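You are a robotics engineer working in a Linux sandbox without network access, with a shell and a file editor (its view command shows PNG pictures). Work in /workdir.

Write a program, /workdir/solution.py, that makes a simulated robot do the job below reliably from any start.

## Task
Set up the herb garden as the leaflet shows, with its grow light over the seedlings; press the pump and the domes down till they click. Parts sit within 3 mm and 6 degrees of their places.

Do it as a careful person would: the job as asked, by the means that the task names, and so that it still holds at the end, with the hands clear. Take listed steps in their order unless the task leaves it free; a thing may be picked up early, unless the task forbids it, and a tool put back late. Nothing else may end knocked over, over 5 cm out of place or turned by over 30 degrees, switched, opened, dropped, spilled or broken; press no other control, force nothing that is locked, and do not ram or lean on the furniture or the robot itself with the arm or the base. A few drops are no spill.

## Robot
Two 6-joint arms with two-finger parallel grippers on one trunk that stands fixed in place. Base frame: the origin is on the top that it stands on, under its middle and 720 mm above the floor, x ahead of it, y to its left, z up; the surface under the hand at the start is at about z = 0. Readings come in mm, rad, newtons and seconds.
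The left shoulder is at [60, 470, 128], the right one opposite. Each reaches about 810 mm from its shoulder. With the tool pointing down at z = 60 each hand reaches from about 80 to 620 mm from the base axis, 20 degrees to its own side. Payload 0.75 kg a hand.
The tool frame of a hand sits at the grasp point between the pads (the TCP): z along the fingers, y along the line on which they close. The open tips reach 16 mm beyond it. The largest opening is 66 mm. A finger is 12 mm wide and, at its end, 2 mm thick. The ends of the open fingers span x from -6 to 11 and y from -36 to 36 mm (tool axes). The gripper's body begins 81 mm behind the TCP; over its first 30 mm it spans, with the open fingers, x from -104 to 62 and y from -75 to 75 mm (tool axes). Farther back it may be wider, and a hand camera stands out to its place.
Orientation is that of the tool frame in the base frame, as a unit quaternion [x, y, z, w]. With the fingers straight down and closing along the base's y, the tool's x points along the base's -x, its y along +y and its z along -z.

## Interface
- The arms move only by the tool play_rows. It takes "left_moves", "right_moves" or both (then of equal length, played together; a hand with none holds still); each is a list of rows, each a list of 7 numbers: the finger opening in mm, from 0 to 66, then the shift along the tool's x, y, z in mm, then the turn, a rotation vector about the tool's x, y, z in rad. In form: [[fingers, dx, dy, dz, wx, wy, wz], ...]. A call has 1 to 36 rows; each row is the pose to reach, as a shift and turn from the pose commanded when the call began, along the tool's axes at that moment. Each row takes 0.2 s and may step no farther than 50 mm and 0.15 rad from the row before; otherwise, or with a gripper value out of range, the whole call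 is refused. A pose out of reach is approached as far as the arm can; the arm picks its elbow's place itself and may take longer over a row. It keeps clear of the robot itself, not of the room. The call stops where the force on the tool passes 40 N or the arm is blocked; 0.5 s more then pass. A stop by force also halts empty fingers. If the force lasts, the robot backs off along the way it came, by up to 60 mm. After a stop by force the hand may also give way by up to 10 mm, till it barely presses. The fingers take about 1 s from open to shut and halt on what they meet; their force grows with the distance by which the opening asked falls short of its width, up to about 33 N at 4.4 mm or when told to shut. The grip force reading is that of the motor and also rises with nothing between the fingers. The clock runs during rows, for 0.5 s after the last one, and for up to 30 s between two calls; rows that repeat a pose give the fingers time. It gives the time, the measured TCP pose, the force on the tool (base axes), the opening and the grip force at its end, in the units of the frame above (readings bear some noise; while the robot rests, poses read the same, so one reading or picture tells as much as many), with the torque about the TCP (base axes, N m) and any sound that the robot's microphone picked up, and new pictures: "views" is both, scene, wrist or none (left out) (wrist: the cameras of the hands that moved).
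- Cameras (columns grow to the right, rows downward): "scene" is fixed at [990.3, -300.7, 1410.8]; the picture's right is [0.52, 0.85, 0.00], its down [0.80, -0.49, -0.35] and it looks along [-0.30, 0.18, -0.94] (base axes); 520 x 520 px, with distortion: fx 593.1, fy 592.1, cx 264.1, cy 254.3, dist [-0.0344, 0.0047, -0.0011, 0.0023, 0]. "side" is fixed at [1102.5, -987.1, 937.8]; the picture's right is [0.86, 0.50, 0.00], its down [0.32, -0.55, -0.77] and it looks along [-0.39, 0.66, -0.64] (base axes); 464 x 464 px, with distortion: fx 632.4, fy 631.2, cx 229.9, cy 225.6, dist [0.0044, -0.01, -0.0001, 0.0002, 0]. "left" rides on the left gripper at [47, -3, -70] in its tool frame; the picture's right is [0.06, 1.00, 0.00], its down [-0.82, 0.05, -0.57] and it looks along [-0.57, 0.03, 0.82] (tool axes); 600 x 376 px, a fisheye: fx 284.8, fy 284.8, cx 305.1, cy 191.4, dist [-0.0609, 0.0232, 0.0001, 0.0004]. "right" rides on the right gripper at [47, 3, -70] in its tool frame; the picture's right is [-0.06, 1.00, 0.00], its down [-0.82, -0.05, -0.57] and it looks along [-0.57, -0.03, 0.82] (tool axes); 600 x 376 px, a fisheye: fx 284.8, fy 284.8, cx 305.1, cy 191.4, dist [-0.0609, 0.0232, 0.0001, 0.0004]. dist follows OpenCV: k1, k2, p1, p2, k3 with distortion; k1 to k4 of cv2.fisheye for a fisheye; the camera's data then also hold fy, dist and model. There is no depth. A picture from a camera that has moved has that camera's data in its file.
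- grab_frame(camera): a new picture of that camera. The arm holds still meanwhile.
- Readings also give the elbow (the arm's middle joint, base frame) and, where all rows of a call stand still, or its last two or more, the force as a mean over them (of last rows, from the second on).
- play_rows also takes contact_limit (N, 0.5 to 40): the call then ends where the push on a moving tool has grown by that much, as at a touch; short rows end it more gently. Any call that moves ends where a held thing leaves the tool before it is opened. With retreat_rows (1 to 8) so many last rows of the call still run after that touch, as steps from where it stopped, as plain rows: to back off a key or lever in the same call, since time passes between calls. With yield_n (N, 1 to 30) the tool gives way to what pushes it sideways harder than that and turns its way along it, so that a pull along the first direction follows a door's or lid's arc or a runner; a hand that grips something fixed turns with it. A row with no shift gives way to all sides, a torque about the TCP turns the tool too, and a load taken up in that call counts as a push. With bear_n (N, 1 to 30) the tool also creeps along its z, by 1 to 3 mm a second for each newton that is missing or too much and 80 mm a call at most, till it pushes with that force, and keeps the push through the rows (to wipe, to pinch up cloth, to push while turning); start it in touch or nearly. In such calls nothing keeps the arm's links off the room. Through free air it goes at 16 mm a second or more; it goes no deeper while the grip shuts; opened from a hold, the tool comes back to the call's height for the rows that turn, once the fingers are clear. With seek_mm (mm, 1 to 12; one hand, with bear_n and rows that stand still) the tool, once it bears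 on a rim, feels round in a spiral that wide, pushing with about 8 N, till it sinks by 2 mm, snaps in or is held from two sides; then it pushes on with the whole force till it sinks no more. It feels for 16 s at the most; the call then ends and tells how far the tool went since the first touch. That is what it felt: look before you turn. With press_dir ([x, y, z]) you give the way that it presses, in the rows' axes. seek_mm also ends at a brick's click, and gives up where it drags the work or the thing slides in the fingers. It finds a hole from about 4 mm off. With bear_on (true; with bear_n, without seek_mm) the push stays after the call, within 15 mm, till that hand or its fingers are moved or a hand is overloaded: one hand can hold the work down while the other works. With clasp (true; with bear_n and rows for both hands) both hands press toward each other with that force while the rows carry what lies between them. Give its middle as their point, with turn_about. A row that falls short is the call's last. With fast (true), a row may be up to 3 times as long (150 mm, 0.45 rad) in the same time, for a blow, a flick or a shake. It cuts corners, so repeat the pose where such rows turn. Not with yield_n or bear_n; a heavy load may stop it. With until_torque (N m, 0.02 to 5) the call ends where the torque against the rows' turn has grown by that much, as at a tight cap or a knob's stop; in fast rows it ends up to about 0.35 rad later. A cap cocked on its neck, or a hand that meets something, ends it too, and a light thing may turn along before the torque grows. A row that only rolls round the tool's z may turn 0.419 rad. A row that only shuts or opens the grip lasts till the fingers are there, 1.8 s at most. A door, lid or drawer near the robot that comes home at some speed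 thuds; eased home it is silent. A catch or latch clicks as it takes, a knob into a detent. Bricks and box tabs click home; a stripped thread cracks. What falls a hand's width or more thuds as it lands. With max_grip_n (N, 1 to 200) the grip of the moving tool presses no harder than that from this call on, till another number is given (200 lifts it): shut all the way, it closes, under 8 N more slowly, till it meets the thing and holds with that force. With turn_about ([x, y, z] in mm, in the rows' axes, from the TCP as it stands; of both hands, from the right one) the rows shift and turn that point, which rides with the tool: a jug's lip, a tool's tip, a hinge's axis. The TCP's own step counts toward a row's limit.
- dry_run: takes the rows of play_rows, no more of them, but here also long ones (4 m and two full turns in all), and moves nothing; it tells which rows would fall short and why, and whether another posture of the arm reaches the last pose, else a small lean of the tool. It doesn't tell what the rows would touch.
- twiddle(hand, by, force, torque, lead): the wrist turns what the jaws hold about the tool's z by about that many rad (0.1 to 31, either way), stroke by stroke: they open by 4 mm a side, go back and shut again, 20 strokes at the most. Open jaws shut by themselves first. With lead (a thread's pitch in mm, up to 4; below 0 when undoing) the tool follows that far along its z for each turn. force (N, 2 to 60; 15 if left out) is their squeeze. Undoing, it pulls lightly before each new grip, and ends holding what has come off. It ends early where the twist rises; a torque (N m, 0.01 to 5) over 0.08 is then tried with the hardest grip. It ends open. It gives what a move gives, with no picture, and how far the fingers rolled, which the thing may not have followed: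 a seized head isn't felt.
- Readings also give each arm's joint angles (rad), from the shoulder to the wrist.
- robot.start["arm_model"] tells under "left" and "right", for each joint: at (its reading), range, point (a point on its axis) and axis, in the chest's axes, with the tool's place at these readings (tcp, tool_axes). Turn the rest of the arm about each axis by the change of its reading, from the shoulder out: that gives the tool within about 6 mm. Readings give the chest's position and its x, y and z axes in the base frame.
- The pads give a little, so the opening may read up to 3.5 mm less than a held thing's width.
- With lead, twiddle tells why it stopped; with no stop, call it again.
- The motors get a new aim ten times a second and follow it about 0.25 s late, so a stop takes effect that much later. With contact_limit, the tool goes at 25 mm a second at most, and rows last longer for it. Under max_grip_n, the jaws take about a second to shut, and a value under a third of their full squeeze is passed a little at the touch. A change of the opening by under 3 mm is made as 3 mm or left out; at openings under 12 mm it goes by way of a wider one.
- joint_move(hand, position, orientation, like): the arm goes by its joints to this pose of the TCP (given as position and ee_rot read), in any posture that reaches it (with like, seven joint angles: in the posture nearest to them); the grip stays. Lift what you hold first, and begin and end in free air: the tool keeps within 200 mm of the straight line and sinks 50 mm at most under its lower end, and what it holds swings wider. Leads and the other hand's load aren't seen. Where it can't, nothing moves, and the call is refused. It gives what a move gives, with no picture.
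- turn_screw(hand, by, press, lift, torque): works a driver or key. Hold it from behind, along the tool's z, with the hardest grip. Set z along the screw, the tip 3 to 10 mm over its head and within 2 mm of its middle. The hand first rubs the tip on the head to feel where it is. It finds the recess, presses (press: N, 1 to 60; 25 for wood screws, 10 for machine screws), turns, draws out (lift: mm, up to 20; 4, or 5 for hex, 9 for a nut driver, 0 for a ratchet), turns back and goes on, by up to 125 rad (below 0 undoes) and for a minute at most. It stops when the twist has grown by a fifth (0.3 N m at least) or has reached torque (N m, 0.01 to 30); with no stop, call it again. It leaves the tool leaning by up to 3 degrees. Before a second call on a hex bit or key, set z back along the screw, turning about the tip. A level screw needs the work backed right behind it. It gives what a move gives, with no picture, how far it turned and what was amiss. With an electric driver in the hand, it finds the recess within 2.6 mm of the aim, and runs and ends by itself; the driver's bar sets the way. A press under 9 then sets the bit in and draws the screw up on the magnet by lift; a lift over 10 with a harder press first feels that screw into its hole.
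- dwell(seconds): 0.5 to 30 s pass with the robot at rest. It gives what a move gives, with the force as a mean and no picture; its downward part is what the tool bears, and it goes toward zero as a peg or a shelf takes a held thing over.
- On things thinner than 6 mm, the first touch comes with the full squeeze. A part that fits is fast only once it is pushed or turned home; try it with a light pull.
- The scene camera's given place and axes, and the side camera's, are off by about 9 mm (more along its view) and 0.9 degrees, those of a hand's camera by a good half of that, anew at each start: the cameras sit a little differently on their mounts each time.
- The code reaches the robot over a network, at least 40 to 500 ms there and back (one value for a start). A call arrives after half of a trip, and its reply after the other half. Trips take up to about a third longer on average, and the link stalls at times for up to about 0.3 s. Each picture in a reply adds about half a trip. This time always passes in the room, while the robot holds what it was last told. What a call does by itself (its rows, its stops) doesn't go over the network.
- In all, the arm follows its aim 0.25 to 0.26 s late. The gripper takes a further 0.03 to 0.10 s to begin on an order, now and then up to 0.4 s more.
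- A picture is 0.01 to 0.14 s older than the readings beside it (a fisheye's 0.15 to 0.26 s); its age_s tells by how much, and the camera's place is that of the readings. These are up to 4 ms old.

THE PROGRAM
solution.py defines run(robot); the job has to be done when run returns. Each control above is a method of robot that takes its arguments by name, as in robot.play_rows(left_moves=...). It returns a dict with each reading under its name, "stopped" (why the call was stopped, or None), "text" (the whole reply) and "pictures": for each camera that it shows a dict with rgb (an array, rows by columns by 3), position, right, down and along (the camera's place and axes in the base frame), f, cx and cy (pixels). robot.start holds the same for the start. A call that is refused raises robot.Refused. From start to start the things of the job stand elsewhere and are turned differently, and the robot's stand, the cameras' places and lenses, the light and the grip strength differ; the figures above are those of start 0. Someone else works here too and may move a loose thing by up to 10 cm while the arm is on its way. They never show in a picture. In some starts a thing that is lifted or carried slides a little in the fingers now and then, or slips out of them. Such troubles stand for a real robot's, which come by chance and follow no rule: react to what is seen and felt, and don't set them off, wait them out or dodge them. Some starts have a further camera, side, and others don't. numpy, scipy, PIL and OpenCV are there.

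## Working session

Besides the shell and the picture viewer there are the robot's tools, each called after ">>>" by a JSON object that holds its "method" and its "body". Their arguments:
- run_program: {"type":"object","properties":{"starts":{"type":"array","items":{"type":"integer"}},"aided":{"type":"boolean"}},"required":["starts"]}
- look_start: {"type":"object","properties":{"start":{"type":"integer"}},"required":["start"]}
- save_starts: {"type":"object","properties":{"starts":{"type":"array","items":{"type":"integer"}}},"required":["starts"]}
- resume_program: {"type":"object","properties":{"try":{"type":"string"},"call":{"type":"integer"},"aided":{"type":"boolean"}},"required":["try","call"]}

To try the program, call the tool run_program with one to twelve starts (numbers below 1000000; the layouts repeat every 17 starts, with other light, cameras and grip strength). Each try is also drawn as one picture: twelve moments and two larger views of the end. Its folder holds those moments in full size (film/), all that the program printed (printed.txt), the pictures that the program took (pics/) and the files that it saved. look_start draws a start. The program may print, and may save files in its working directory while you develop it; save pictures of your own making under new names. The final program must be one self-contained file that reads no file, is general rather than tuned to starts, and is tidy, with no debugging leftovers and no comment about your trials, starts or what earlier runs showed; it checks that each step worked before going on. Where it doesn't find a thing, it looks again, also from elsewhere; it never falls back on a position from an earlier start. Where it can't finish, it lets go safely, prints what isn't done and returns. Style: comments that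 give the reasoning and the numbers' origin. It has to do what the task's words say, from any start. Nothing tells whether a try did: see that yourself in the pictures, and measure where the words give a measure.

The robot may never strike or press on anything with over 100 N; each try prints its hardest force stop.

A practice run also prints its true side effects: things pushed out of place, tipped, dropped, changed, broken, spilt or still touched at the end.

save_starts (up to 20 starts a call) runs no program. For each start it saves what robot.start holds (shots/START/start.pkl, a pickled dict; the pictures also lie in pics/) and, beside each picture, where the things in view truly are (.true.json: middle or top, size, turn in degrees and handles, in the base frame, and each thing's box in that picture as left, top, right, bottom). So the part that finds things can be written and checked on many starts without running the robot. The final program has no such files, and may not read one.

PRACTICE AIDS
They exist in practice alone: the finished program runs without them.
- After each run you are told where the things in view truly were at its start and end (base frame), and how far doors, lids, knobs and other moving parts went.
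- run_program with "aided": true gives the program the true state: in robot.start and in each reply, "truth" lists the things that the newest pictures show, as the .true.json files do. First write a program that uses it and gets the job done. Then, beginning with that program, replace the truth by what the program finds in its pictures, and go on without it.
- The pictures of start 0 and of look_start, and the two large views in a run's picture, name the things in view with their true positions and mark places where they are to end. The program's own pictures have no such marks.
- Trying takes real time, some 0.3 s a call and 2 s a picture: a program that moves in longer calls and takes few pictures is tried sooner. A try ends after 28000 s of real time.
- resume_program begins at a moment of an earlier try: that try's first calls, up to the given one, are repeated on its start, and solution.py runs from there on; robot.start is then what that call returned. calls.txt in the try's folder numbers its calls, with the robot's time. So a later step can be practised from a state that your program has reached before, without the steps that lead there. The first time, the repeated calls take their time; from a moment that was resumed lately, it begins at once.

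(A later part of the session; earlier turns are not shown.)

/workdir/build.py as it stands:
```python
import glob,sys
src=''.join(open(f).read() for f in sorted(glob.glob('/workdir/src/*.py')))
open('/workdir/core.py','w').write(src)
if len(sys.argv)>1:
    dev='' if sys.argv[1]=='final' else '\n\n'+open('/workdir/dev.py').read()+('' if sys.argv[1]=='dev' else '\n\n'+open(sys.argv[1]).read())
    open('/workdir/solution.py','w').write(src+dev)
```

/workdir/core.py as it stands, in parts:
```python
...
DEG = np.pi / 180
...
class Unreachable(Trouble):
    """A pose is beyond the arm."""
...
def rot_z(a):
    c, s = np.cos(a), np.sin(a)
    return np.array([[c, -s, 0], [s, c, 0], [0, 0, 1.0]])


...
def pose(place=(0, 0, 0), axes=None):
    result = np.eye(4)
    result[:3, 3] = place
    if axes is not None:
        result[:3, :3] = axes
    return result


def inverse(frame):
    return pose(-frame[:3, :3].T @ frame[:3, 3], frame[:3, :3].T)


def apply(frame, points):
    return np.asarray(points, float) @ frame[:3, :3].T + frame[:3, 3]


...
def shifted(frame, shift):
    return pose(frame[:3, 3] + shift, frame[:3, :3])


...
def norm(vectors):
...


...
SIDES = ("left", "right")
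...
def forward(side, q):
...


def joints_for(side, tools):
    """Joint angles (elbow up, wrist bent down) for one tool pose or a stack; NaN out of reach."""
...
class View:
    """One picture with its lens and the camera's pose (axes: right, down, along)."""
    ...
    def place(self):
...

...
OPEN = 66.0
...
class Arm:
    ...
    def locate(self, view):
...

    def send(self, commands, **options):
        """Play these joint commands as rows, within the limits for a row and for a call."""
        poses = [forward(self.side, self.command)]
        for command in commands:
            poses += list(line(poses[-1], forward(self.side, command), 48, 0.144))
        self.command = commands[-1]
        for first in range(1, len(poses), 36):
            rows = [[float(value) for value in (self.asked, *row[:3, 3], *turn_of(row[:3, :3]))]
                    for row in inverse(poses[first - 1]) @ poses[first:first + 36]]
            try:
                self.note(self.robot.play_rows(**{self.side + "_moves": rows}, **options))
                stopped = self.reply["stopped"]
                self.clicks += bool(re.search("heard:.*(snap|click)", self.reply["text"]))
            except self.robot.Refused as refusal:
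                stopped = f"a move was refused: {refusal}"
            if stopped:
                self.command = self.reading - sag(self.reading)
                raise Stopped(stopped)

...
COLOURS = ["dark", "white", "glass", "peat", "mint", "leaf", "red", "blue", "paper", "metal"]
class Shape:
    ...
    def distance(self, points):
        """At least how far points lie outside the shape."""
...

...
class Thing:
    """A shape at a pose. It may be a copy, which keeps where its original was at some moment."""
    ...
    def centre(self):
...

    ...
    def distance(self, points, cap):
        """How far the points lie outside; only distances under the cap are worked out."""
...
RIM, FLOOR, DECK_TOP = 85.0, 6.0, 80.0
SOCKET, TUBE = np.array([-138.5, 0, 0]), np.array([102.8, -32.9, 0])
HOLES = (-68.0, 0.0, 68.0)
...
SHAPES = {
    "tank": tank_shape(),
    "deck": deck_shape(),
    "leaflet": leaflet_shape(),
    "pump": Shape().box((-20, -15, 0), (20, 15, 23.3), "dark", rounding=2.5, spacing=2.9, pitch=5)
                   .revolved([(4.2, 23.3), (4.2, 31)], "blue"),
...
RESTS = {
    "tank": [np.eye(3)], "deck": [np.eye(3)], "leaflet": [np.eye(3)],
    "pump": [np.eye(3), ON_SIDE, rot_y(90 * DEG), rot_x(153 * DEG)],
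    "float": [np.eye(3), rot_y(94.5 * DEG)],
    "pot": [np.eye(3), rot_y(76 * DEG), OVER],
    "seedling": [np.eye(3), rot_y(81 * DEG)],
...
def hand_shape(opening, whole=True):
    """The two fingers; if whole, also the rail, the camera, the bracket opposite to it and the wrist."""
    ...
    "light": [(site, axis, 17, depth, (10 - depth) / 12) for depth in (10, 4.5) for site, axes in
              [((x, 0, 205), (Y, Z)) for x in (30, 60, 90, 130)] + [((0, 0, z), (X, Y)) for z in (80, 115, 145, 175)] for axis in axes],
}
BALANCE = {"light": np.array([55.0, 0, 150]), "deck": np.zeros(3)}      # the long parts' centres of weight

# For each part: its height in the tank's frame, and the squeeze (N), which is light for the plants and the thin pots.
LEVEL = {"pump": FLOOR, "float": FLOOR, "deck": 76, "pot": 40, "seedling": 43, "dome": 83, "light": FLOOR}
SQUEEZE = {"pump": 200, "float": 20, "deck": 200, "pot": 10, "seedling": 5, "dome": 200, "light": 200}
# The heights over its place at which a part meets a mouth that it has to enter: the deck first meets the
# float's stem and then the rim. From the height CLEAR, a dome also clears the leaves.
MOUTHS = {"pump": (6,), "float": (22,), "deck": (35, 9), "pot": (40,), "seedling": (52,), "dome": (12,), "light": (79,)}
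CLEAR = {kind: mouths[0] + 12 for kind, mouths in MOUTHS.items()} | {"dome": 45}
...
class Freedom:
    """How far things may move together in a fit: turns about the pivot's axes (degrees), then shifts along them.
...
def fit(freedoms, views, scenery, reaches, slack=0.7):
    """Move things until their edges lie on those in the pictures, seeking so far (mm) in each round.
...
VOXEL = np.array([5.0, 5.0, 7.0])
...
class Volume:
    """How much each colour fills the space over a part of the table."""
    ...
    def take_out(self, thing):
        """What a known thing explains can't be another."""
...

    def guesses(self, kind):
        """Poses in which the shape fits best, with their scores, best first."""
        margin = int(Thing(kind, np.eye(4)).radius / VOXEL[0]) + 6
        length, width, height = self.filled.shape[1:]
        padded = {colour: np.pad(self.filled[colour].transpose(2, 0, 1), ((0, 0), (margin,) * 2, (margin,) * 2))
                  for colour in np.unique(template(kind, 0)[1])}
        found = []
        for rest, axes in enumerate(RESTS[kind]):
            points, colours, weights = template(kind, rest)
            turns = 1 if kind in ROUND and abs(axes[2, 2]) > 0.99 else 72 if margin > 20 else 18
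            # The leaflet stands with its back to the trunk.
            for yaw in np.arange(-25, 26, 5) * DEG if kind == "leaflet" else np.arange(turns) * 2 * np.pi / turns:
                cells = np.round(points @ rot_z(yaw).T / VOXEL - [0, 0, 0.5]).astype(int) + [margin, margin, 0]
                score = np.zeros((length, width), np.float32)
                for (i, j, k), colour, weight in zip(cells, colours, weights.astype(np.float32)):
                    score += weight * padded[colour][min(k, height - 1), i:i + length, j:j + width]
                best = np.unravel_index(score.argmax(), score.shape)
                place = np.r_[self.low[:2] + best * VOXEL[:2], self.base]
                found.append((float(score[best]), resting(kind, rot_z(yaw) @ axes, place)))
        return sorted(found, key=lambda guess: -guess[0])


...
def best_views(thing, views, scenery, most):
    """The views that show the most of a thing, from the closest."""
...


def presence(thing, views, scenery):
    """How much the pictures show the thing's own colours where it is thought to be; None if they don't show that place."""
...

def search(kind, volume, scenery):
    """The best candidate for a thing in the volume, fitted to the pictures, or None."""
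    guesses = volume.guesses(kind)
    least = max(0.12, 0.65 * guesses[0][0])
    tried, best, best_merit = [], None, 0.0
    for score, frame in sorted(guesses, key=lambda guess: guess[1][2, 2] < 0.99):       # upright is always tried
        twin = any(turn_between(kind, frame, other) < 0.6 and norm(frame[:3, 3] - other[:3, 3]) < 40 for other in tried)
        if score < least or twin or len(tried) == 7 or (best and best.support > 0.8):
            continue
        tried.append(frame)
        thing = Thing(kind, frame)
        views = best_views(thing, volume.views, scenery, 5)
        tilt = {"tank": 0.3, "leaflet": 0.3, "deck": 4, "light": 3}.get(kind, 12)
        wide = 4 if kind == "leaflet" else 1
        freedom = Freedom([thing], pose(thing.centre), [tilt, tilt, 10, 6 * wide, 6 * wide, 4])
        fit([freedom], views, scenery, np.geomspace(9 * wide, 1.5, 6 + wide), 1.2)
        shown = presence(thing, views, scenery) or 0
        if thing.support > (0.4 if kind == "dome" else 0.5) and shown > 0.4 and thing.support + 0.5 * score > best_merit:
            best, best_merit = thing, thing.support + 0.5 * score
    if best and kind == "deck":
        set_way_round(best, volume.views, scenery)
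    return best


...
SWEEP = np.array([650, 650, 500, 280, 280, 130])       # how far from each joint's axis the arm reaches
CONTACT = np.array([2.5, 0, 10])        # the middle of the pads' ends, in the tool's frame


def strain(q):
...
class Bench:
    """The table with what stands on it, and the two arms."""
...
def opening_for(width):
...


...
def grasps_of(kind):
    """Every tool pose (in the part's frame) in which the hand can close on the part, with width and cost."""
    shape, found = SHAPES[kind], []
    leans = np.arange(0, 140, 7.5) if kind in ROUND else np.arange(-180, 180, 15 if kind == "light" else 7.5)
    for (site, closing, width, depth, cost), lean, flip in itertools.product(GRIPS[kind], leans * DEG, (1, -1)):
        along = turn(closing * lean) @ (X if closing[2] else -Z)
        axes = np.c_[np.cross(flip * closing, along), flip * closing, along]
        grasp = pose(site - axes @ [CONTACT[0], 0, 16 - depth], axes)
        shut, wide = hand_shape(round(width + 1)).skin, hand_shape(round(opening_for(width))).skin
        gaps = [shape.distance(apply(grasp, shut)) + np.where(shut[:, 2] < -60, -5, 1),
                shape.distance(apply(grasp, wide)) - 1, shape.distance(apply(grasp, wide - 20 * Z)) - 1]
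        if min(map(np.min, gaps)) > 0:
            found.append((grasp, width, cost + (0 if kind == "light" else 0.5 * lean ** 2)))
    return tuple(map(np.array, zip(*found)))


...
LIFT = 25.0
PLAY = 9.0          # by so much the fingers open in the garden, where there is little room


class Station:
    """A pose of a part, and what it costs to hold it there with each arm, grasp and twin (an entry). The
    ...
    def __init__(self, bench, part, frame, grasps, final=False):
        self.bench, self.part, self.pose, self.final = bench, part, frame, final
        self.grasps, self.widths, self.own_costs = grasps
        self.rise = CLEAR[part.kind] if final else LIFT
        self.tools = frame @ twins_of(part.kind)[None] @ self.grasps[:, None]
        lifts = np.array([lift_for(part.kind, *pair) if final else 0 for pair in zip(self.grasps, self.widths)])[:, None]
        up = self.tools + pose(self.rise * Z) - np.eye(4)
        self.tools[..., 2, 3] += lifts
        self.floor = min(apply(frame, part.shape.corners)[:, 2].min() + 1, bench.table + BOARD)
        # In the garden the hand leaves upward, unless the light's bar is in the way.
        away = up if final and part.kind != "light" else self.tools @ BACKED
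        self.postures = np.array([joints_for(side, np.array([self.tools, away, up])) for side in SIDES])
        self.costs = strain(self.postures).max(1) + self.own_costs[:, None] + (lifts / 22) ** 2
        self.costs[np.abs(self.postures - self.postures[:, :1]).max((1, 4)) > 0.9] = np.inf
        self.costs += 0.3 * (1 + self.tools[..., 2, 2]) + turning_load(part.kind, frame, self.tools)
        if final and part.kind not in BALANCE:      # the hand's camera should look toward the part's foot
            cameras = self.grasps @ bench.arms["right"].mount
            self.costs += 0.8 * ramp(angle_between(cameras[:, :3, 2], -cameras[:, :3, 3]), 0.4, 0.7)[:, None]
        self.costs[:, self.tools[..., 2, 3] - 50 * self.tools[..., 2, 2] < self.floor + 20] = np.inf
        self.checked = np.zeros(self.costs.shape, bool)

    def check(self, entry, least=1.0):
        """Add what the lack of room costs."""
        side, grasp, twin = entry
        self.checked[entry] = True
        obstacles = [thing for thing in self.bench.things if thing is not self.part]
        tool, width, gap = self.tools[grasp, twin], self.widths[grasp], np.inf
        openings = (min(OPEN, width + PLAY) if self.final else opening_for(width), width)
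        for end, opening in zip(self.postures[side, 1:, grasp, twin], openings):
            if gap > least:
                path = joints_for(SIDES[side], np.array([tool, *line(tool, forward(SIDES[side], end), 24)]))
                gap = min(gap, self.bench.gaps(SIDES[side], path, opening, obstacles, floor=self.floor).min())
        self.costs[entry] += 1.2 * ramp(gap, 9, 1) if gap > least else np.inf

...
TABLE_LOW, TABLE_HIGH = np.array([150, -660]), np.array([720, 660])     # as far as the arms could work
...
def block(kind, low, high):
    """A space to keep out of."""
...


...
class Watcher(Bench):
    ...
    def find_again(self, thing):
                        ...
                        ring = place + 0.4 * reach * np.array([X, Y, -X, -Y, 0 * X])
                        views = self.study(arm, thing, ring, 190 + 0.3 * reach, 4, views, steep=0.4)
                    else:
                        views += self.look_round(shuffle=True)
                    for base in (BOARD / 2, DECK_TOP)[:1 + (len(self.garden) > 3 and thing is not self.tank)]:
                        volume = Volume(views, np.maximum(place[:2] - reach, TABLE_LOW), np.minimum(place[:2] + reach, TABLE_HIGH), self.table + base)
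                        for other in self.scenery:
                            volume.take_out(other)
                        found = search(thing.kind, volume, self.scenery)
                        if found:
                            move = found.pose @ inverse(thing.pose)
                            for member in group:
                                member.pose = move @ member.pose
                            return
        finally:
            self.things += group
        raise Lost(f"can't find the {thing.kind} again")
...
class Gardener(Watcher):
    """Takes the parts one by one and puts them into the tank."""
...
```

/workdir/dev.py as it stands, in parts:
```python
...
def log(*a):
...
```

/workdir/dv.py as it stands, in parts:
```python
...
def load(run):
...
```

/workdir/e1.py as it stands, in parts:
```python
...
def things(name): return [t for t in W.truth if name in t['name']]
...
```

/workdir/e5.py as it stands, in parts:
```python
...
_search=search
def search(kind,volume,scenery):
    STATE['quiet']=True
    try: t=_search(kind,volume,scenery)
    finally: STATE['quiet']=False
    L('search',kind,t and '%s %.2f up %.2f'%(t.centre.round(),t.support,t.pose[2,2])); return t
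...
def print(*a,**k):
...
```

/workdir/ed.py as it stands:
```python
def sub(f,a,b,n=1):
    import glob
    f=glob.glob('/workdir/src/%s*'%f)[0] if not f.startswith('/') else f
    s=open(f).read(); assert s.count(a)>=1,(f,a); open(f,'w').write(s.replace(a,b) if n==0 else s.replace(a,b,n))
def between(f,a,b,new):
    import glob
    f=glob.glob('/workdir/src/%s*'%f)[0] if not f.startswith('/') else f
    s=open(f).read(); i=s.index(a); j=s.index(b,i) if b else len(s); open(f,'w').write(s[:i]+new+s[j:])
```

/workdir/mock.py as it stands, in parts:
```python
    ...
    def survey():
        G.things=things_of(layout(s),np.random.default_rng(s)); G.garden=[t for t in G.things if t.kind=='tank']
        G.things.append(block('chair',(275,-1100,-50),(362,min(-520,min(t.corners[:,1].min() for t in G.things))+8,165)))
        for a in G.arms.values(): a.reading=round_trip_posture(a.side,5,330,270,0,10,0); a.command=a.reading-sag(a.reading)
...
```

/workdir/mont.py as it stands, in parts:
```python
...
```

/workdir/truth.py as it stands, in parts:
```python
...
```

View /tmp/a.png

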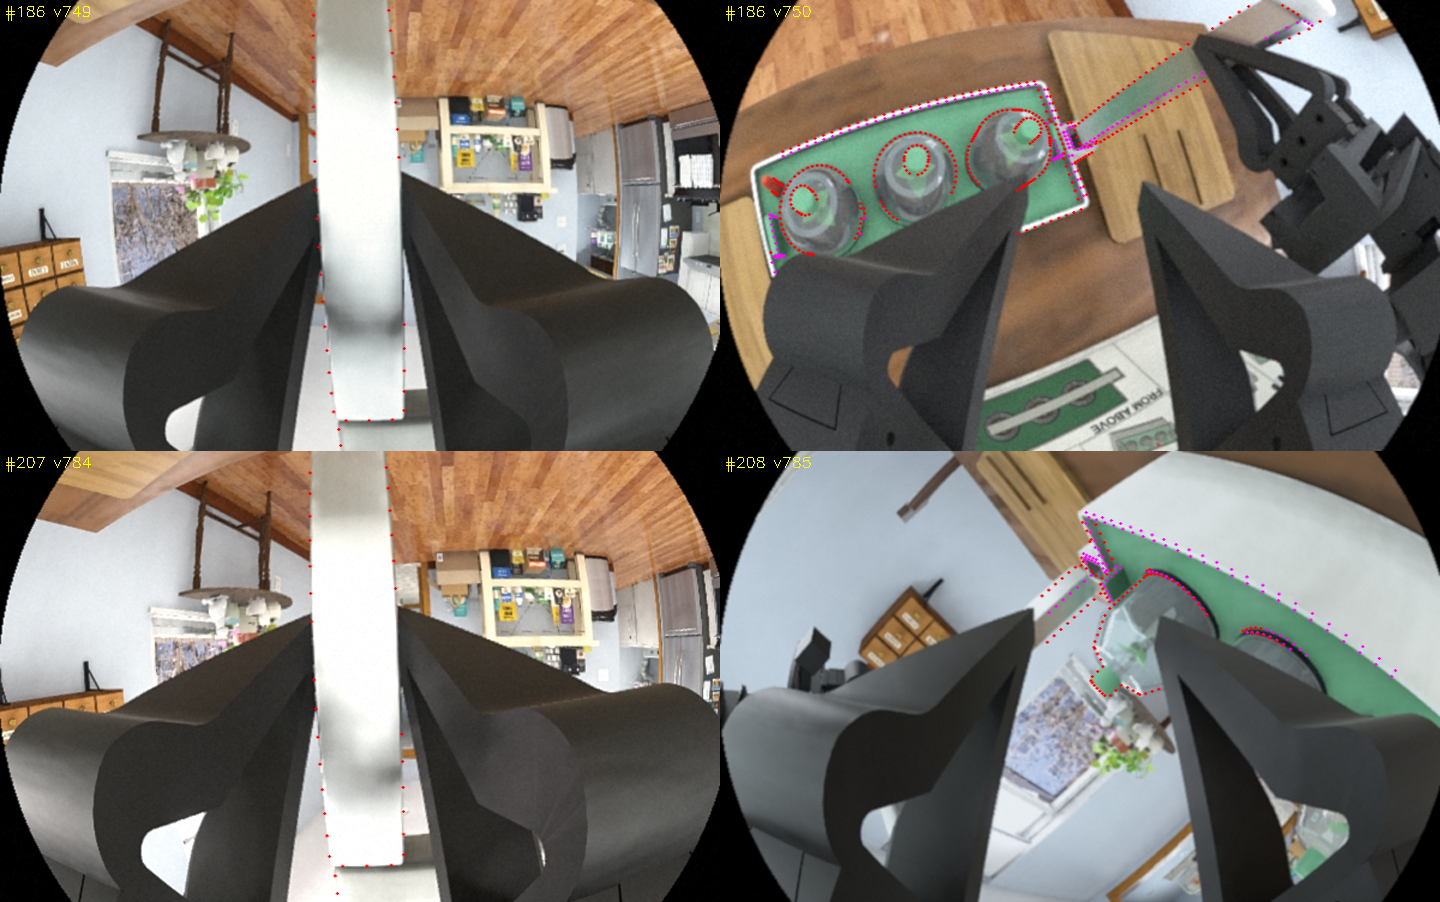

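```bash
cd /workdir && echo "=== 16"; cut -c1-200 runs/012_start16/log.txt | grep -v "search" | sed -n '1,200p' | awk '/step 2/{f=1} f' | head -30; grep -n "search tank" runs/012_start16/log.txt; echo "=== 7"; awk '/step 3/{f=1} f' runs/012_start7/log.txt | cut -c1-220 | head -14; grep -h "=sits" runs/012_start*/log.txt | grep -v False | awk '{$1="";$2=""; print}' | cut -c1-60 | wc -l; for s in 0 2 5 6 9 14; do grep -h -E "########|=sits" runs/012_start$s/log.txt | awk '/####/{k=$6} /sits/{$1="";$2="";print k,$0}' | cut -c1-70; done | sort | awk '{k=$1; gsub(/[\[\]]/," "); x=$5;y=$6;z=$7; r=sqrt(x*x+y*y); t=sqrt($9*$9+$10*$10); if(r>R[k])R[k]=r; if(z>ZH[k])ZH[k]=z; if(z<ZL[k])ZL[k]=z; if(t>T[k])T[k]=t; N[k]++} END{for(k in R) print k,N[k],"lat",R[k],"z",ZL[k],ZH[k],"tilt",T[k]}'
```

```text
=== 16
 203  455 ######## step 2 pump cpu 33
 203  455 =plan None
 203  455 TROUBLE no way to take a pump; trying again
 203  455 =plan None
 203  455 TROUBLE no way to take a pump; trying again
 203  455 =plan None
 203  455 TROUBLE no way to take a pump; trying again
 203  455 =plan None
 203  455 TROUBLE no way to take a pump; trying again
 203  455 =plan None
 203  455 TROUBLE no way to take a pump; trying again
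 203  455 =plan None
 203  455 TROUBLE no way to take a pump; trying again
Traceback (most recent call last):
  File "solution.py", line 2344, in run
    G.work(); print('DONE')
    ~~~~~~^^
  File "solution.py", line 2175, in work
    self.install(kind, pose(place + LEVEL[kind] * Z))
    ~~~~~~~~~~~~^^^^^^^^^^^^^^^^^^^^^^^^^^^^^^^^^^^^^
  File "solution.py", line 2319, in install
    try: _install(self,kind,seat); STATE.setdefault('res',[]).append('%s %.0f'%(kind[:4],STATE['t']-t0))
         ~~~~~~~~^^^^^^^^^^^^^^^^
  File "solution.py", line 2169, in install
    raise Trouble(f"the {kind} could not be put in")
<run_path>.Trouble: the pump could not be put in

 203  455 cpu 42.826426486
2:  68  150  search tank [500.  31.  43.] 0.79 up 1.00
23:  83  204   search tank None
24:  94  237   search tank None
25: 155  369   search tank [586.   3.  43.] 0.80 up 1.00
=== 7
 215  403 ######## step 3 deck cpu 30
 215  403 =plan [R [[-111.     4.1   26.1] 5.60] None]
 215  403 lift R deck[ 322.2 -322.9   24.9] [[-111.     4.1   26.1] 5.60]
 220  417  fit#36 [218, 220] tank 0.89[1.  0.9] d[ 0.7  0.7 -2.6] r[ 0.  -0.1  0.3]
 225  426   fit#37 [223, 225] deck 0.93[1.  0.9] d[ 0.3 -0.6  0.5] r[ 0.2 -0.  -0. ]
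 227  432   fit#38 [223, 225, 227] deck 0.93[1.  0.9 0.9] d[-0.   0.5  0.3] r[ 0. -0.  0.]
 230  436     REPLY None ["right hand out of reach, approached as far as the arm can: row 4 (row 4: the arm would meet the robot's body; short by 4.0 mm and 0.0 rad)"]
 231  436     REPLY None ["right hand out of reach, approached as far as the arm can: row 1 (row 1: the arm would meet the robot's body; short by 6.0 mm and 0.017 rad)"]
 232  437     REPLY None ["right hand out of reach, approached as far as the arm can: row 1 (row 1: the arm would meet the robot's body; short by 5.0 mm and 0.017 rad)"]
 233  438     REPLY None ["right hand out of reach, approached as far as the arm can: row 1 (row 1: the arm would meet the robot's body; short by 6.0 mm and 0.035 rad)"]
 234  439     REPLY None ["right hand out of reach, approached as far as the arm can: row 1 (row 1: the arm would meet the robot's body; short by 6.0 mm and 0.035 rad)"]
 234  439   !! grip Trouble("something is in the hand's way")
 234  439  !! lift Trouble("something is in the hand's way")
 234  439 TROUBLE something is in the hand's way; trying again
74
seedling 18 lat 1.84391 z  1.5 tilt 1.2
pump 6 lat 0.509902 z -0.5 0.1 tilt 0.728011
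pot 18 lat 2.97321 z -0.5  tilt 0.640312
deck 6 lat 1.83576 z -0.3 0.1 tilt 0.316228
dome 18 lat 3.49857 z -1.6 0.1 tilt 2.06155
float 6 lat 0.948683 z -1.7  tilt 0.632456
```

```bash
cd /workdir && sed -n '17,60p' runs/012_start16/log.txt | cut -c1-200; cat > /tmp/a.py <<'E'
from rp import *
ims=[cv2.imread(f'/workdir/runs/012_start16/v/{n}.png') for n in sorted(int(f[:-4]) for f in os.listdir('/workdir/runs/012_start16/v')) if 69<n<96]
print(len(ims))
ims=[cv2.resize(i,None,fx=.62,fy=.62) for i in ims]
while len(ims)%4: ims.append(ims[0]*0)
cv2.imwrite('/tmp/a.png',np.vstack([np.hstack(ims[i:i+4]) for i in range(0,len(ims),4)]))
E
./py /tmp/a.py
```

```text
  68  150 ######## step 1 float cpu 21
  68  150 =plan [R [[ -2.2  -3.9 103.1] 7.70] None]
  68  150 lift R float[ 601.8 -234.8   58.9] [[ -2.2  -3.9 103.1] 7.70]
  72  178  fit#1 [70, 72] tank 0.06[0.1 0.1] d[ 1.5 -3.3 -2.2] r[-0.   0.  -0.4]
  74  185  fit#2 [70, 72, 74] tank 0.05[0.1 0.1 0.1] d[ 0.2 -4.1 -1.2] r[-0.   0.  -0.5]
  74  185  find_again tank[499.8  30.8  42.9]
  83  204   search tank None
  94  237   search tank None
 155  369   search tank [586.   3.  43.] 0.80 up 1.00
 155  369  !! lift Trouble('the tank was not where it had been')
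 155  369 TROUBLE the tank was not where it had been; trying again
 155  369 recover float[ 601.8 -234.8   58.9] False
 155  369 =plan [R [[ -4.7   2.7 102.4] 7.70] None]
 155  369 lift R float[ 601.8 -234.8   58.9] [[ -4.7   2.7 102.4] 7.70]
 159  382  fit#3 [157, 159] tank 0.91[1.  0.9] d[-1.3 -0.7 -0.5] r[ 0.  -0.2 -0. ]
 164  394   fit#4 [162, 164] float 0.84[0.8 0.9] d[-0.3  0.1  0.8] r[-0.3 -0.1  0. ]
 166  396   fit#5 [162, 164, 166] float 0.85[0.8 0.9 0.9] d[ 0.1 -0.2 -0.2] r[-0.  0.  0.]
 173  407  =grip opening 6.8 lean 23 camup 0.4 at [ 1. -0. 94.]
 175  409  fit#6 [175] float 0.81[1.] d[ 0.4 -0.  -0.8] r[ 0.3  0.1 -0. ]
 175  409 insert R [102.8 -32.9   6. ]
 177  419  =watch True
 178  419   fit#7 [178] tank 0.87[0.9] d[1.8 1.  1.5] r[ 0.1 -0.  -0.1] | float 0.61[0.8] d[ 0.1  0.  -0.1] r[ 0. -0. -0.]
 179  419   fit#8 [179] tank 0.73[0.8] d[-0.  0.  0.] r[0. 0. 0.]
 179  419   fit#9 [178, 179] tank 0.83[0.9 0.8] d[-0. -0. -0.] r[-0.  0.  0.] | float 0.61[0.8 0.7] d[-0.   0.  -0.4] r[-0. -0. -0.]
 179  419  =sight off [-1.6 -0.1 99. ] tilt [ 0.3 -0.5  0. ] w 6.8 slip [ 0.3  0.4 -1.3]
 181  422   fit#10 [181] tank 0.92[1.] d[-1.4 -0.6 -1.3] r[-0.1  0.   0.1] | float 0.69[0.9] d[0.  0.1 0.5] r[ 0.1 -0.  -0. ]
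 182  422   fit#11 [182] tank 0.70[0.8] d[ 0. -0.  0.] r[ 0.  0. -0.]
 182  422   fit#12 [181, 182] tank 0.86[1.  0.8] d[ 0.   0.  -0.1] r[ 0.  0. -0.] | float 0.83[0.9 0.9] d[ 0.1 -0.1  0.8] r[ 0. -0.  0.]
 182  422  =sight off [ 0.9  0.7 27.2] tilt [0.1 0.7 0.3] w 6.8 slip [ 0.4  0.5 -0. ]
 185  427  enter R [102.8 -32.9   6. ] True 22
 187  428    fit#13 [187] tank 0.91[0.9] d[-0.1  0.2 -0.4] r[-0. -0.  0.] | float 0.62[0.8] d[ 0.1  0.1 -0.8] r[ 0.  -0.1 -0. ]
 188  428    fit#14 [188] tank 0.68[0.7] d[ 0. -0.  0.] r[ 0.  0. -0.]
 188  428    fit#15 [187, 188] tank 0.84[0.9 0.7] d[ 0.   0.  -0.1] r[ 0. -0.  0.] | float 0.82[0.8 0.9] d[ 0.  -0.1  0.8] r[-0.1  0.1  0. ]
 188  428   =sight off [ 1.  -0.  32.1] tilt [ 0.  -0.3 -0.1] w 6.8 slip [0.6 0.5 0.1]
 191  434   tap [-0.  -0.1  2.3]
 191  434   =reached 17.3
 194  438    =lower True [1.2 0.7 3.7]
 194  438    =reached -0.2
 195  439   =press_home True h 0.1
 203  455 fit#16 [201, 203] tank 0.83[0.9 0.9] d[ 0.  -0.3  0.1] r[0.  0.  0.1] | float 0.85[0.9 1. ] d[ 0.1  0.5 -0.5] r[-1.2 -0.7  0.1]
 203  455 =sits True off [ 0.4 -0.5 -0.5] tilt [-1.4 -0.2  0.1] TRUE [102. -32.] z[6.0, 111.0] t0
 203  455 ######## step 2 pump cpu 33
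 203  455 =plan None
 203  455 TROUBLE no way to take a pump; trying again
11
```

View /tmp/a.png

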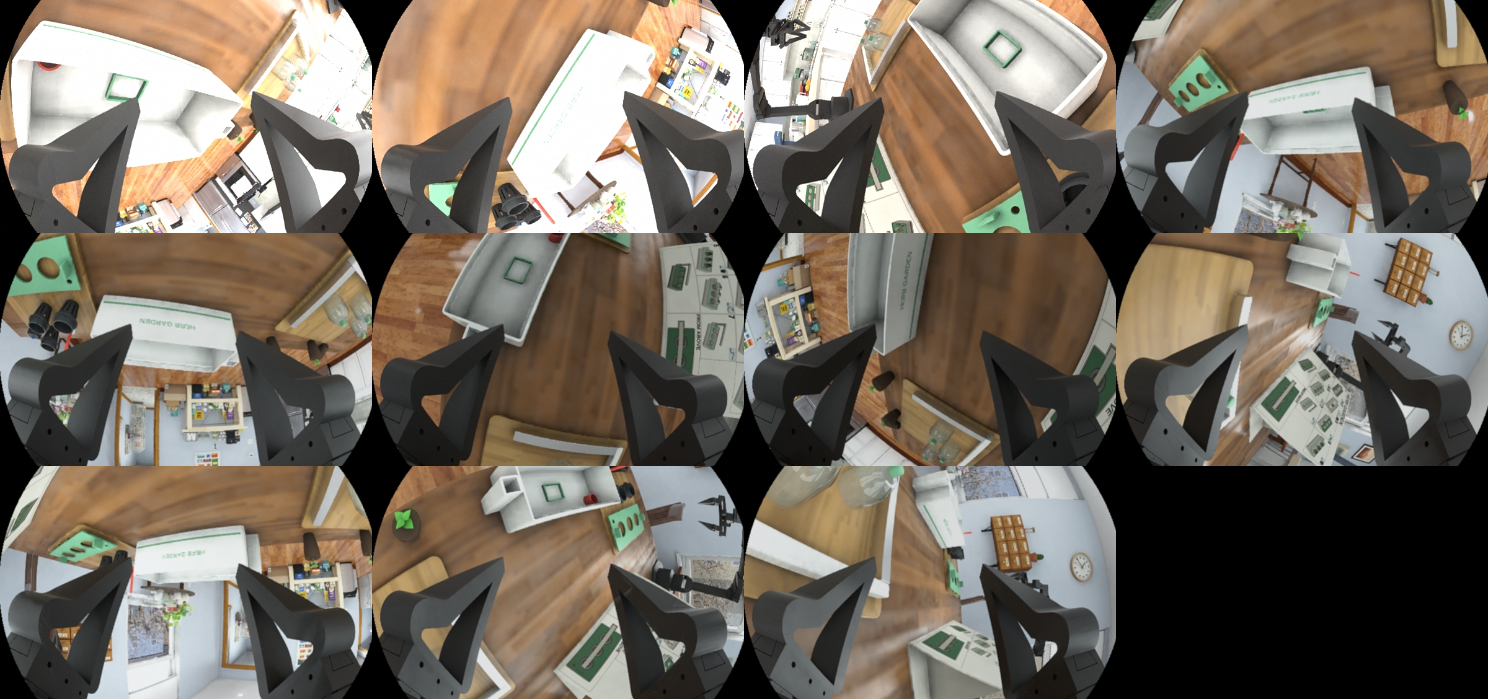

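```bash
cd /workdir && ls runs/012_start16/pics | sed -n '75,100p'; cat dv.py | head -30; python3 -c "
import json;print(json.load(open('/workdir/runs/012_start16/pics/'+sorted(__import__('os').listdir('/workdir/runs/012_start16/pics'))[78])).keys())"
```

```text
094_right.json
094_right.png
097_right.json
097_right.png
100_left.json
100_left.png
103_left.json
103_left.png
105_left.json
105_left.png
107_left.json
107_left.png
111_left.json
111_left.png
115_left.json
115_left.png
118_left.json
118_left.png
121_left.json
121_left.png
123_left.json
123_left.png
125_left.json
125_left.png
128_left.json
128_left.png
from core import *
exec(open('/workdir/dev.py').read())
from mont import mont
def load(run):
    D=pickle.load(open(f'/workdir/runs/{run}/data.pkl','rb')); D['views']=[unpack(d) for d in D['shots']]; return D
def bgr(v): return np.ascontiguousarray(v.rgb[...,::-1])
def plane(v,F,x0,x1,y0,y1,res,grid=10,label=True):
    """picture warped onto the xy plane of frame F; x right, y up"""
    xs=np.arange(x0,x1,1/res); ys=np.arange(y1,y0,-1/res); G=np.stack([*np.meshgrid(xs,ys),np.zeros((len(ys),len(xs)))],-1)
    p=v.project(apply(F,G)).astype(np.float32); im=cv2.remap(bgr(v),p[...,0],p[...,1],cv2.INTER_CUBIC)
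    if grid:
        o=im.copy()
        for x in np.arange(np.ceil(x0/grid)*grid,x1,grid):
            u=int(round((x-x0)*res)); o[:,min(u,o.shape[1]-1)]=(255,255,0)
            if label: cv2.putText(im,'%g'%x,(u+1,im.shape[0]-3),0,.35,(0,255,255)); cv2.putText(o,'%g'%x,(u+1,im.shape[0]-3),0,.35,(0,255,255))
        for y in np.arange(np.ceil(y0/grid)*grid,y1,grid):
            u=int(round((y1-y)*res)); o[min(u,o.shape[0]-1)]=(255,255,0)
            if label: cv2.putText(im,'%g'%y,(1,u-2),0,.35,(0,255,255)); cv2.putText(o,'%g'%y,(1,u-2),0,.35,(0,255,255))
        im=cv2.addWeighted(im,.7,o,.3,0)
    return im
def zoom(v,P,size=45,out=380,up=Z,gamma=1):
    """virtual pinhole view centred on P"""
    a=unit(v.place-P); r=unit(np.cross(up,a)); im=plane(v,pose(P,np.array([r,np.cross(a,r),a]).T),-size,size,-size,size,out/2/size,0)
    return (255*(im/255.)**gamma).astype(np.uint8)
def T(D,name): return [t for t in D['truth'] if name in t['name']]
def relocate(D,E):
    for v in D['views']:
        v.cover=[]; v.cast=np.array([-.05,0])
        if v.name in SIDES:
            v.tool=forward(v.name,v.q+E[v.name][:6]); v.pose=v.tool@twisted(D['mounts'][v.name],E[v.name][6:])
dict_keys(['position', 'right', 'down', 'along', 'f', 'cx', 'cy', 'fy', 'dist', 'model', 'age_s'])
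```

```bash
cd /workdir && cat >> rp.py <<'E'
import json,glob
def checkpoint(run,k):
    C=pickle.load(open(f'/workdir/runs/{run}/cp{k}.pkl','rb')); G=Gardener.__new__(Gardener); G.__dict__.update(C['G'])
    for t in G.things:
        if t.kind in SHAPES: t.shape=SHAPES[t.kind]
    return G
def recorded(run,G,lo,hi,opening=66):
    V=[]
    for f in sorted(glob.glob(f'/workdir/runs/{run}/pics/*.json')):
        n,side=os.path.basename(f)[:-5].split('_')
        if side in SIDES and lo<=int(n)<=hi:
            p=json.load(open(f)); p['rgb']=cv2.imread(f[:-4]+'png')[...,::-1].copy(); v=View(side,p); A=G.arms[side]; v.n=int(n)
            v.q=joints_for(side,v.pose@inverse(A.mount)); v.cover=[Thing('fingers',np.eye(4),hand_shape(opening,False))]; A.locate(v); V.append(v)
    return V
E
cat > /tmp/a.py <<'E'
from rp import *
import builtins,core
for n in ('Thing','Shape','Arm','View'): setattr(builtins,n,globals()[n])
G=checkpoint('012_start16',1); G2=checkpoint('012_start16',2); true=G2.tank
tank=G.tank; S=[t for t in G.scenery if t is not tank]
for lo,hi,reach in ((76,83,269),(76,94,439),(69,83,269)):
    V=recorded('012_start16',G,lo,hi); place=tank.centre
    vol=Volume(V,np.maximum(place[:2]-reach,TABLE_LOW),np.minimum(place[:2]+reach,TABLE_HIGH),G.table+4)
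    for o in S: vol.take_out(o)
    g=vol.guesses('tank'); print(len(V),'true',true.centre.round(),np.arctan2(true.pose[1,0],true.pose[0,0])/DEG)
    for sc,F in g[:8]: 
        t=Thing('tank',F); c0=t.centre; views=best_views(t,V,S,5)
        fit([Freedom([t],pose(t.centre),[.3,.3,10,6,6,4])],views,S,np.geomspace(9,1.5,7),1.2)
        print(' %.2f'%sc,c0.round(),round(np.arctan2(F[1,0],F[0,0])/DEG),'->',t.centre.round(),'%.2f'%t.support,presence(t,views,S))
    t=Thing('tank',true.pose); views=best_views(t,V,S,5); fit([Freedom([t],pose(t.centre),[.3,.3,10,6,6,4])],views,S,np.geomspace(9,1.5,7),1.2); print(' at truth',t.centre.round(),t.support,presence(t,views,S))
    w=vol.filled[COLOURS.index('white')]; cv2.imwrite('/tmp/w%d_%d.png'%(lo,hi),cv2.resize((np.hstack([w[:,:,k] for k in (0,4,8,11)])*255).astype(np.uint8),None,fx=3,fy=3,interpolation=0))
E
./py /tmp/a.py
```

```text
3 true [585.   3.  42.] -98.39208105784066
 0.18 [ 499. -199.   47.] 5 -> [ 504. -201.   46.] 0.08 0.3175352276260301
 0.17 [ 271. -205.   47.] -165 -> [ 275. -204.   47.] 0.06 0.3267781747998162
 0.17 [ 265. -196.   47.] -170 -> [ 263. -196.   47.] 0.05 0.39885820798331356
 0.16 [ 278. -214.   47.] -160 -> [ 275. -211.   47.] 0.05 0.3319723952762847
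 0.16 [ 497. -206.   47.] 10 -> [ 503. -208.   46.] 0.10 0.2851352944506371
 0.16 [ 506. -188.   47.] 0 -> [ 507. -186.   48.] 0.09 0.3408945592433935
 0.16 [ 285. -222.   47.] -155 -> [ 280. -222.   47.] 0.04 0.27236363734284436
 0.16 [ 268. -187.   47.] -175 -> [ 267. -183.   47.] 0.05 0.3664420649672645
 at truth [589.   4.  44.] 0.011467893088403552 None
7 true [585.   3.  42.] -98.39208105784066
 0.17 [ 260. -183.   47.] 180 -> [ 259. -177.   44.] 0.06 0.3852358971356442
 0.15 [ 262. -197.   47.] -175 -> [ 259. -197.   47.] 0.06 0.23394935130800387
 0.15 [ 385. -298.   47.] -90 -> [ 378. -301.   51.] 0.07 0.14515371808496613
 0.14 [ 289. -184.   47.] 155 -> [ 291. -189.   48.] 0.03 0.17310339945057743
 0.14 [ 271. -210.   47.] -165 -> [ 274. -206.   47.] 0.05 0.18013236027521373
 0.14 [ 269. -201.   47.] -170 -> [ 274. -201.   47.] 0.05 0.1907225497861293
 0.14 [ 360. -138.   47.] -135 -> [ 358. -143.   50.] 0.03 0.21543029857550872
 0.14 [ 262. -189.   47.] 175 -> [ 256. -189.   46.] 0.04 0.273002183807185
 at truth [585.   4.  44.] 0.2181249192796182 0.5460360134297549
6 true [585.   3.  42.] -98.39208105784066
 0.18 [498.  31.  47.] -100 -> [496.  28.  45.] 0.79 0.6560714874758007
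 0.17 [499.  27.  47.] -105 -> [496.  28.  45.] 0.80 0.6519379974357515
 0.16 [ 538. -124.   47.] -20 -> [ 539. -124.   47.] 0.05 0.2197423687481404
 0.16 [ 532. -122.   47.] -25 -> [ 533. -122.   48.] 0.06 0.1921522378225947
 0.16 [ 525. -131.   47.] -30 -> [ 527. -132.   48.] 0.06 0.20430737551853267
 0.16 [488.   8.  47.] 80 -> [492.   1.  45.] 0.45 0.8209980053307686
 0.15 [ 540. -120.   47.] -15 -> [ 539. -117.   48.] 0.05 0.21269364856631467
 0.14 [497.  24.  47.] -95 -> [495.  27.  46.] 0.80 0.6362957189645989
 at truth [588.   6.  46.] 0.017310346624356623 0.2049715957731264
```

```bash
cd /workdir && python3 - <<'E'
from ed import *
sub('/workdir/rp.py',"""    for f in sorted(glob.glob(f'/workdir/runs/{run}/pics/*.json')):
        n,side=os.path.basename(f)[:-5].split('_')
        if side in SIDES and lo<=int(n)<=hi:""","""    ns=sorted(int(f[:-4]) for f in os.listdir(f'/workdir/runs/{run}/v')); fs=[f for f in sorted(glob.glob(f'/workdir/runs/{run}/pics/*.json')) if '/000_' not in f]
    for n,f in zip(ns,fs):
        side=os.path.basename(f)[:-5].split('_')[1]
        if lo<=int(n)<=hi:
            assert np.abs(cv2.imread(f[:-4]+'png').astype(int)-cv2.imread(f'/workdir/runs/{run}/v/{n}.png')).mean()<3""")
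E
ls runs/012_start16/pics | head -12; ls runs/012_start16/pics | wc -l; ls runs/012_start16/v | wc -l; ./py /tmp/a.py
```

```text
000_left.json
000_left.png
000_right.json
000_right.png
000_scene.json
000_scene.png
000_side.json
000_side.png
005_left.json
005_left.png
007_left.json
007_left.png
178
85
4 true [585.   3.  42.] -98.39208105784066
 0.11 [ 656. -103.   47.] -90 -> [ 659. -103.   46.] 0.09 0.7153380704429837
 0.11 [655. 115.  47.] 30 -> [658. 117.  42.] 0.10 0.6423224245572237
 0.11 [657. 106.  47.] 25 -> [659. 103.  47.] 0.06 0.6374752234369562
 0.11 [487. 144.  47.] 145 -> [488. 144.  50.] 0.06 0.30687488736778545
 0.11 [ 610. -129.   47.] -40 -> [ 609. -126.   48.] 0.05 0.6716605243400564
 0.10 [504. 190.  47.] 125 -> [502. 189.  45.] 0.04 0.29253833471270085
 0.10 [655. 119.  47.] 35 -> [655. 117.  44.] 0.12 0.630766426966879
 0.10 [ 602. -108.   47.] -50 -> [ 603. -111.   48.] 0.09 0.7370531392383254
 at truth [585.   3.  43.] 0.8641442738045171 0.6336016464671304
8 true [585.   3.  42.] -98.39208105784066
 0.18 [ 655. -268.   47.] -90 -> [ 654. -269.   47.] 0.13 None
 0.14 [ 656. -271.   47.] -95 -> [ 656. -270.   46.] 0.12 None
 0.13 [ 580. -353.   47.] 0 -> [ 580. -354.   49.] 0.12 None
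 0.12 [ 660. -268.   47.] 90 -> [ 663. -267.   49.] 0.12 None
 0.12 [587.  11.  47.] -100 -> [586.   4.  43.] 0.83 0.6539064681853429
 0.12 [159. -52.  47.] -155 -> [160. -52.  49.] 0.12 0.49387088730221695
 0.12 [ 585. -353.   47.] 180 -> [ 583. -353.   47.] 0.09 None
 0.12 [478. 431.  47.] 60 -> [479. 433.  47.] 0.05 0.2848463221309111
 at truth [585.   4.  43.] 0.8322989912904849 0.653394802707389
7 true [585.   3.  42.] -98.39208105784066
 0.13 [ 656. -103.   47.] -90 -> [ 658. -101.   50.] 0.08 0.6347943179645239
 0.11 [288.  68.  47.] 80 -> [287.  67.  45.] 0.11 0.3320745921422538
 0.10 [ 287. -133.   47.] -75 -> [ 288. -131.   48.] 0.13 0.4265220378383148
 0.10 [302.  16.  47.] 75 -> [296.  17.  51.] 0.08 0.2123087804891063
 0.10 [ 350. -131.   47.] -30 -> [ 352. -129.   53.] 0.05 0.24318963570889246
 0.10 [ 237. -134.   47.] -115 -> [ 234. -137.   46.] 0.16 0.45592460172776955
 0.10 [ 340. -140.   47.] -35 -> [ 339. -141.   51.] 0.09 0.2880433704842891
 0.10 [333.  25.  47.] 55 -> [337.  26.  50.] 0.04 0.140001673970958
 at truth [585.   3.  43.] 0.779656903457072 0.6495340147681582
```

```bash
cd /workdir && python3 - <<'E'
from ed import *
sub('/workdir/mock.py',"""        G.things.append(block('chair'""","""        if os.environ.get('TANK'): G.tank.pose=shifted(G.tank.pose,np.r_[np.array(eval(os.environ['TANK']))-G.tank.centre[:2],0])
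        G.things.append(block('chair'""")
E
cat > /tmp/a.py <<'E'
from dv import *
from truth import *
class R0:
    class Refused(Exception): pass
rob=R0(); rob.start=pickle.load(open('shots/0/start.pkl','rb'))
for yaw in (90,-98,80):
  for y in (-100,0,100):
    row=[]
    for x in (380,500,530,545,560,575,590):
        B=Bench(rob); tank=Thing('tank',pose(np.array([x,y,0])+rot_z(yaw*DEG)@[13.8,0,0],rot_z(yaw*DEG))); B.things=[tank]; out=[]
        for kind,places in (('float',[TUBE]),('pump',[0*X]),('deck',[0*X]),('pot',[h*X for h in HOLES]),('seedling',[h*X for h in HOLES]),('dome',[h*X for h in HOLES]),('light',[SOCKET])):
            worst=0
            for p in places:
                part=Thing(kind,tank.pose@pose(p+(29.5 if kind=='light' else LEVEL[kind])*Z)); S=Station(B,part,part.pose,grasps_of(kind),True)
                for _ in range(400):
                    e=np.unravel_index(S.costs.argmin(),S.costs.shape)
                    if np.isinf(S.costs[e]) or S.checked[e]: break
                    S.check(e)
                worst=max(worst,S.costs[e] if S.checked[e] else np.inf); B.things.append(part)
            out.append('%.0f'%worst if worst<99 else 'X')
        row.append('%d:'%x+''.join(out))
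    print(yaw,y,' '.join(row),flush=True)
E
time ./py /tmp/a.py
```

```text
90 -100 380:0121100 500:0121200 530:1121210 545:1121210 560:1221210 575:1222210 590:1X22210
90 0 380:0121100 500:0221210 530:0221210 545:0X21210 560:0X22210 575:0X32210 590:1X32210
90 100 380:0121100 500:0121101 530:0121201 545:0121211 560:0121211 575:0221211 590:0222211
-98 -100 380:0121100 500:0121201 530:0121211 545:0121211 560:0121211 575:0121211 590:0222211
-98 0 380:0121100 500:0121210 530:0221210 545:0222210 560:0X22210 575:0X32210 590:0X32210
-98 100 380:0121100 500:0121200 530:0121210 545:0121210 560:0221210 575:0X22210 590:0X22210
80 -100 380:0121100 500:1121210 530:1121210 545:1121210 560:1122210 575:1222210 590:1222210
80 0 380:0121100 500:0221210 530:0X21210 545:0X22210 560:0X22210 575:1X22210 590:1X32210
80 100 380:0121100 500:0121100 530:0121201 545:0121211 560:0121211 575:0221211 590:0222211
real	2m9.827s
user	2m6.357s
sys	0m0.447s
```

```bash
cd /workdir && python3 - <<'E'
from ed import *
# --- parts
sub('55','"dome": 83, "light": FLOOR}','"dome": 83, "light": 29.5}')
sub('55','"dome": (12,), "light": (79,)}','"dome": (12,), "light": (55.5,)}')
sub('55','"dome": 200, "light": 200}','"dome": 200, "light": 200, "tank": 200}')
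sub('55','''for axis in axes],
}''','''for axis in axes],
    "tank": [((x, y, RIM - 6), Y, 3.5, 6, abs(x) / 40) for x in (-40, -10, 20) for y in (55.7, -55.7)],
}''')
# --- arm
sub('40','''        poses = [forward(self.side, self.command)]
''','''        if np.isnan(commands).any():
            raise Unreachable("a place is out of the arm's reach")
        poses = [forward(self.side, self.command)]
''')
# --- planning
sub('70','''CONTACT = np.array([2.5, 0, 10])        # the middle of the pads' ends, in the tool's frame
''','''CONTACT = np.array([2.5, 0, 10])        # the middle of the pads' ends, in the tool's frame
LENS = np.array([47.0, 0, -70])         # and the camera's place
''')
sub('70','''shape.distance(apply(grasp, wide - 20 * Z)) - 1]
''','''shape.distance(apply(grasp, wide - 20 * Z)) - 1,
                shape.distance(apply(grasp, [LENS])) - 30]      # any closer, the part would blind the camera
''')
sub('70','''PLAY = 9.0          # by so much the fingers open in the garden, where there is little room
''','''

def parting(kind, width):
    """How far the fingers open in the garden, where there is little room. The light leans a little once it is free."""
    return opening_for(width) if kind == "light" else min(OPEN, width + 9)
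''')
sub('70','''openings = (min(OPEN, width + PLAY) if self.final else''','''openings = (parting(self.part.kind, width) if self.final else''')
sub('70','''        if final and part.kind not in BALANCE:      # the hand's camera should look toward the part's foot
''','''        if final and part.kind == "light":          # held by its bar, it would tilt in the fingers and jam
            self.costs += 3 * ((self.grasps @ pose(CONTACT))[:, 2, 3, None] > 190)
        if final and part.kind != "deck":           # the hand's camera should look toward the part's foot
''')
# --- search
sub('65','''    def guesses(self, kind):
        """Poses in which the shape fits best, with their scores, best first."""
''','''    def guesses(self, kind, last):
        """Poses in which the shape fits best, with their scores, best first. If the thing's last pose is given, places
        more than 110 mm from it count for less, and a tank is taken to be turned much the same way."""
''')
sub('65','''        found = []
        for rest, axes in enumerate(RESTS[kind]):''','''        found, prior = [], np.zeros((length, width), np.float32)
        if last is not None:
            centre = apply(last, Thing(kind, last).middle)
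            prior -= 0.002 * np.maximum(norm(self.points[::height, :2] - centre[:2]) - 110, 0).reshape(length, width)
        for rest, axes in enumerate(RESTS[kind]):''')
between('65','''            # The leaflet stands with its back to the trunk.''','''                for (i, j, k), colour''','''            yaws = np.arange(turns) * 2 * np.pi / turns
            if kind == "leaflet":       # it stands with its back to the trunk
                yaws = np.arange(-25, 26, 5) * DEG
            elif kind == "tank" and last is not None:
                yaws = np.arctan2(last[1, 0], last[0, 0]) + np.arange(-15, 16, 5) * DEG
            for yaw in yaws:
                cells = np.round(points @ rot_z(yaw).T / VOXEL - [0, 0, 0.5]).astype(int) + [margin, margin, 0]
                score = prior.copy()
''')
sub('65','''def search(kind, volume, scenery):''','''def search(kind, volume, scenery, last=None):''')
sub('65','''    guesses = volume.guesses(kind)
    least = max(0.12, 0.65 * guesses[0][0])''','''    guesses = volume.guesses(kind, last)
    least = max(0.12 if last is None else 0.03, 0.65 * guesses[0][0])''')
sub('80','''found = search(thing.kind, volume, self.scenery)''','''found = search(thing.kind, volume, self.scenery, thing.pose if reach < 1000 else None)''')
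sub('/workdir/e5.py','''def search(kind,volume,scenery):''','''def search(kind,volume,scenery,last=None):''')
sub('/workdir/e5.py','''t=_search(kind,volume,scenery)''','''t=_search(kind,volume,scenery,last)''')
E
python3 build.py; cat > /tmp/a.py <<'E'
from rp import *
import builtins,core
for n in ('Thing','Shape','Arm','View'): setattr(builtins,n,globals()[n])
def test(run,k,spans,true):
  G=checkpoint(run,k); tank=G.tank; S=[t for t in G.scenery if t not in G.garden]
  for lo,hi,reach,shift in spans:
    V=recorded(run,G,lo,hi); last=shifted(tank.pose,shift); place=apply(last,tank.middle)
    vol=Volume(V,np.maximum(place[:2]-reach,TABLE_LOW),np.minimum(place[:2]+reach,TABLE_HIGH),G.table+4)
    for o in S: vol.take_out(o)
    g=vol.guesses('tank',last); print(len(V),'true',true if true is not None else tank.centre.round())
    for sc,F in g[:3]: print(' %.2f'%sc,Thing('tank',F).centre.round(),round(np.arctan2(F[1,0],F[0,0])/DEG),end=';')
    t=search('tank',vol,S,last); print('=>',t and (t.centre.round(),t.support))
test('012_start16',1,((76,83,269,0),(76,94,439,0),(69,83,269,0)),(585,3))
os.system("awk '/step 13/{f=1} f' runs/012_start5/log.txt | grep -E 'find_again|search|inspect|fit#.*tank' | cut -c1-150 | head")
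E
./py /tmp/a.py
```

```text
 738 1501  fit#176 [736, 738] tank 0.00[1. 1.] d[0. 0. 0.] r[0. 0. 0.]
 740 1508  fit#177 [736, 738, 740] tank 0.00[1. 1. 1.] d[0. 0. 0.] r[0. 0. 0.]
 740 1508  find_again tank[484.8  82.8  43.6]
 748 1529   search tank None
 756 1552   search tank None
 783 1618   search tank None
 783 1618   !! find_again Lost("can't find the tank again")
    self.inspect(arm, self.tank)
  File "solution.py", line 1772, in inspect
    self.find_again(thing)
4 true (585, 3)
 0.08 [589.   7.  47.] -103; 0.07 [588.   5.  47.] -98; 0.07 [587.   3.  47.] -93;=> (array([585.,   3.,  43.]), np.float64(0.8628193629199538))
8 true (585, 3)
 0.11 [587.  10.  47.] -98; 0.08 [588.  12.  47.] -103; 0.06 [586.   8.  47.] -93;=> (array([585.,   4.,  43.]), np.float64(0.8289487681467956))
7 true (585, 3)
 0.08 [589.  12.  47.] -103; 0.07 [588.   5.  47.] -98; 0.07 [561.  20.  47.] -113;=> (array([585.,   3.,  43.]), np.float64(0.7812498947400107))
```

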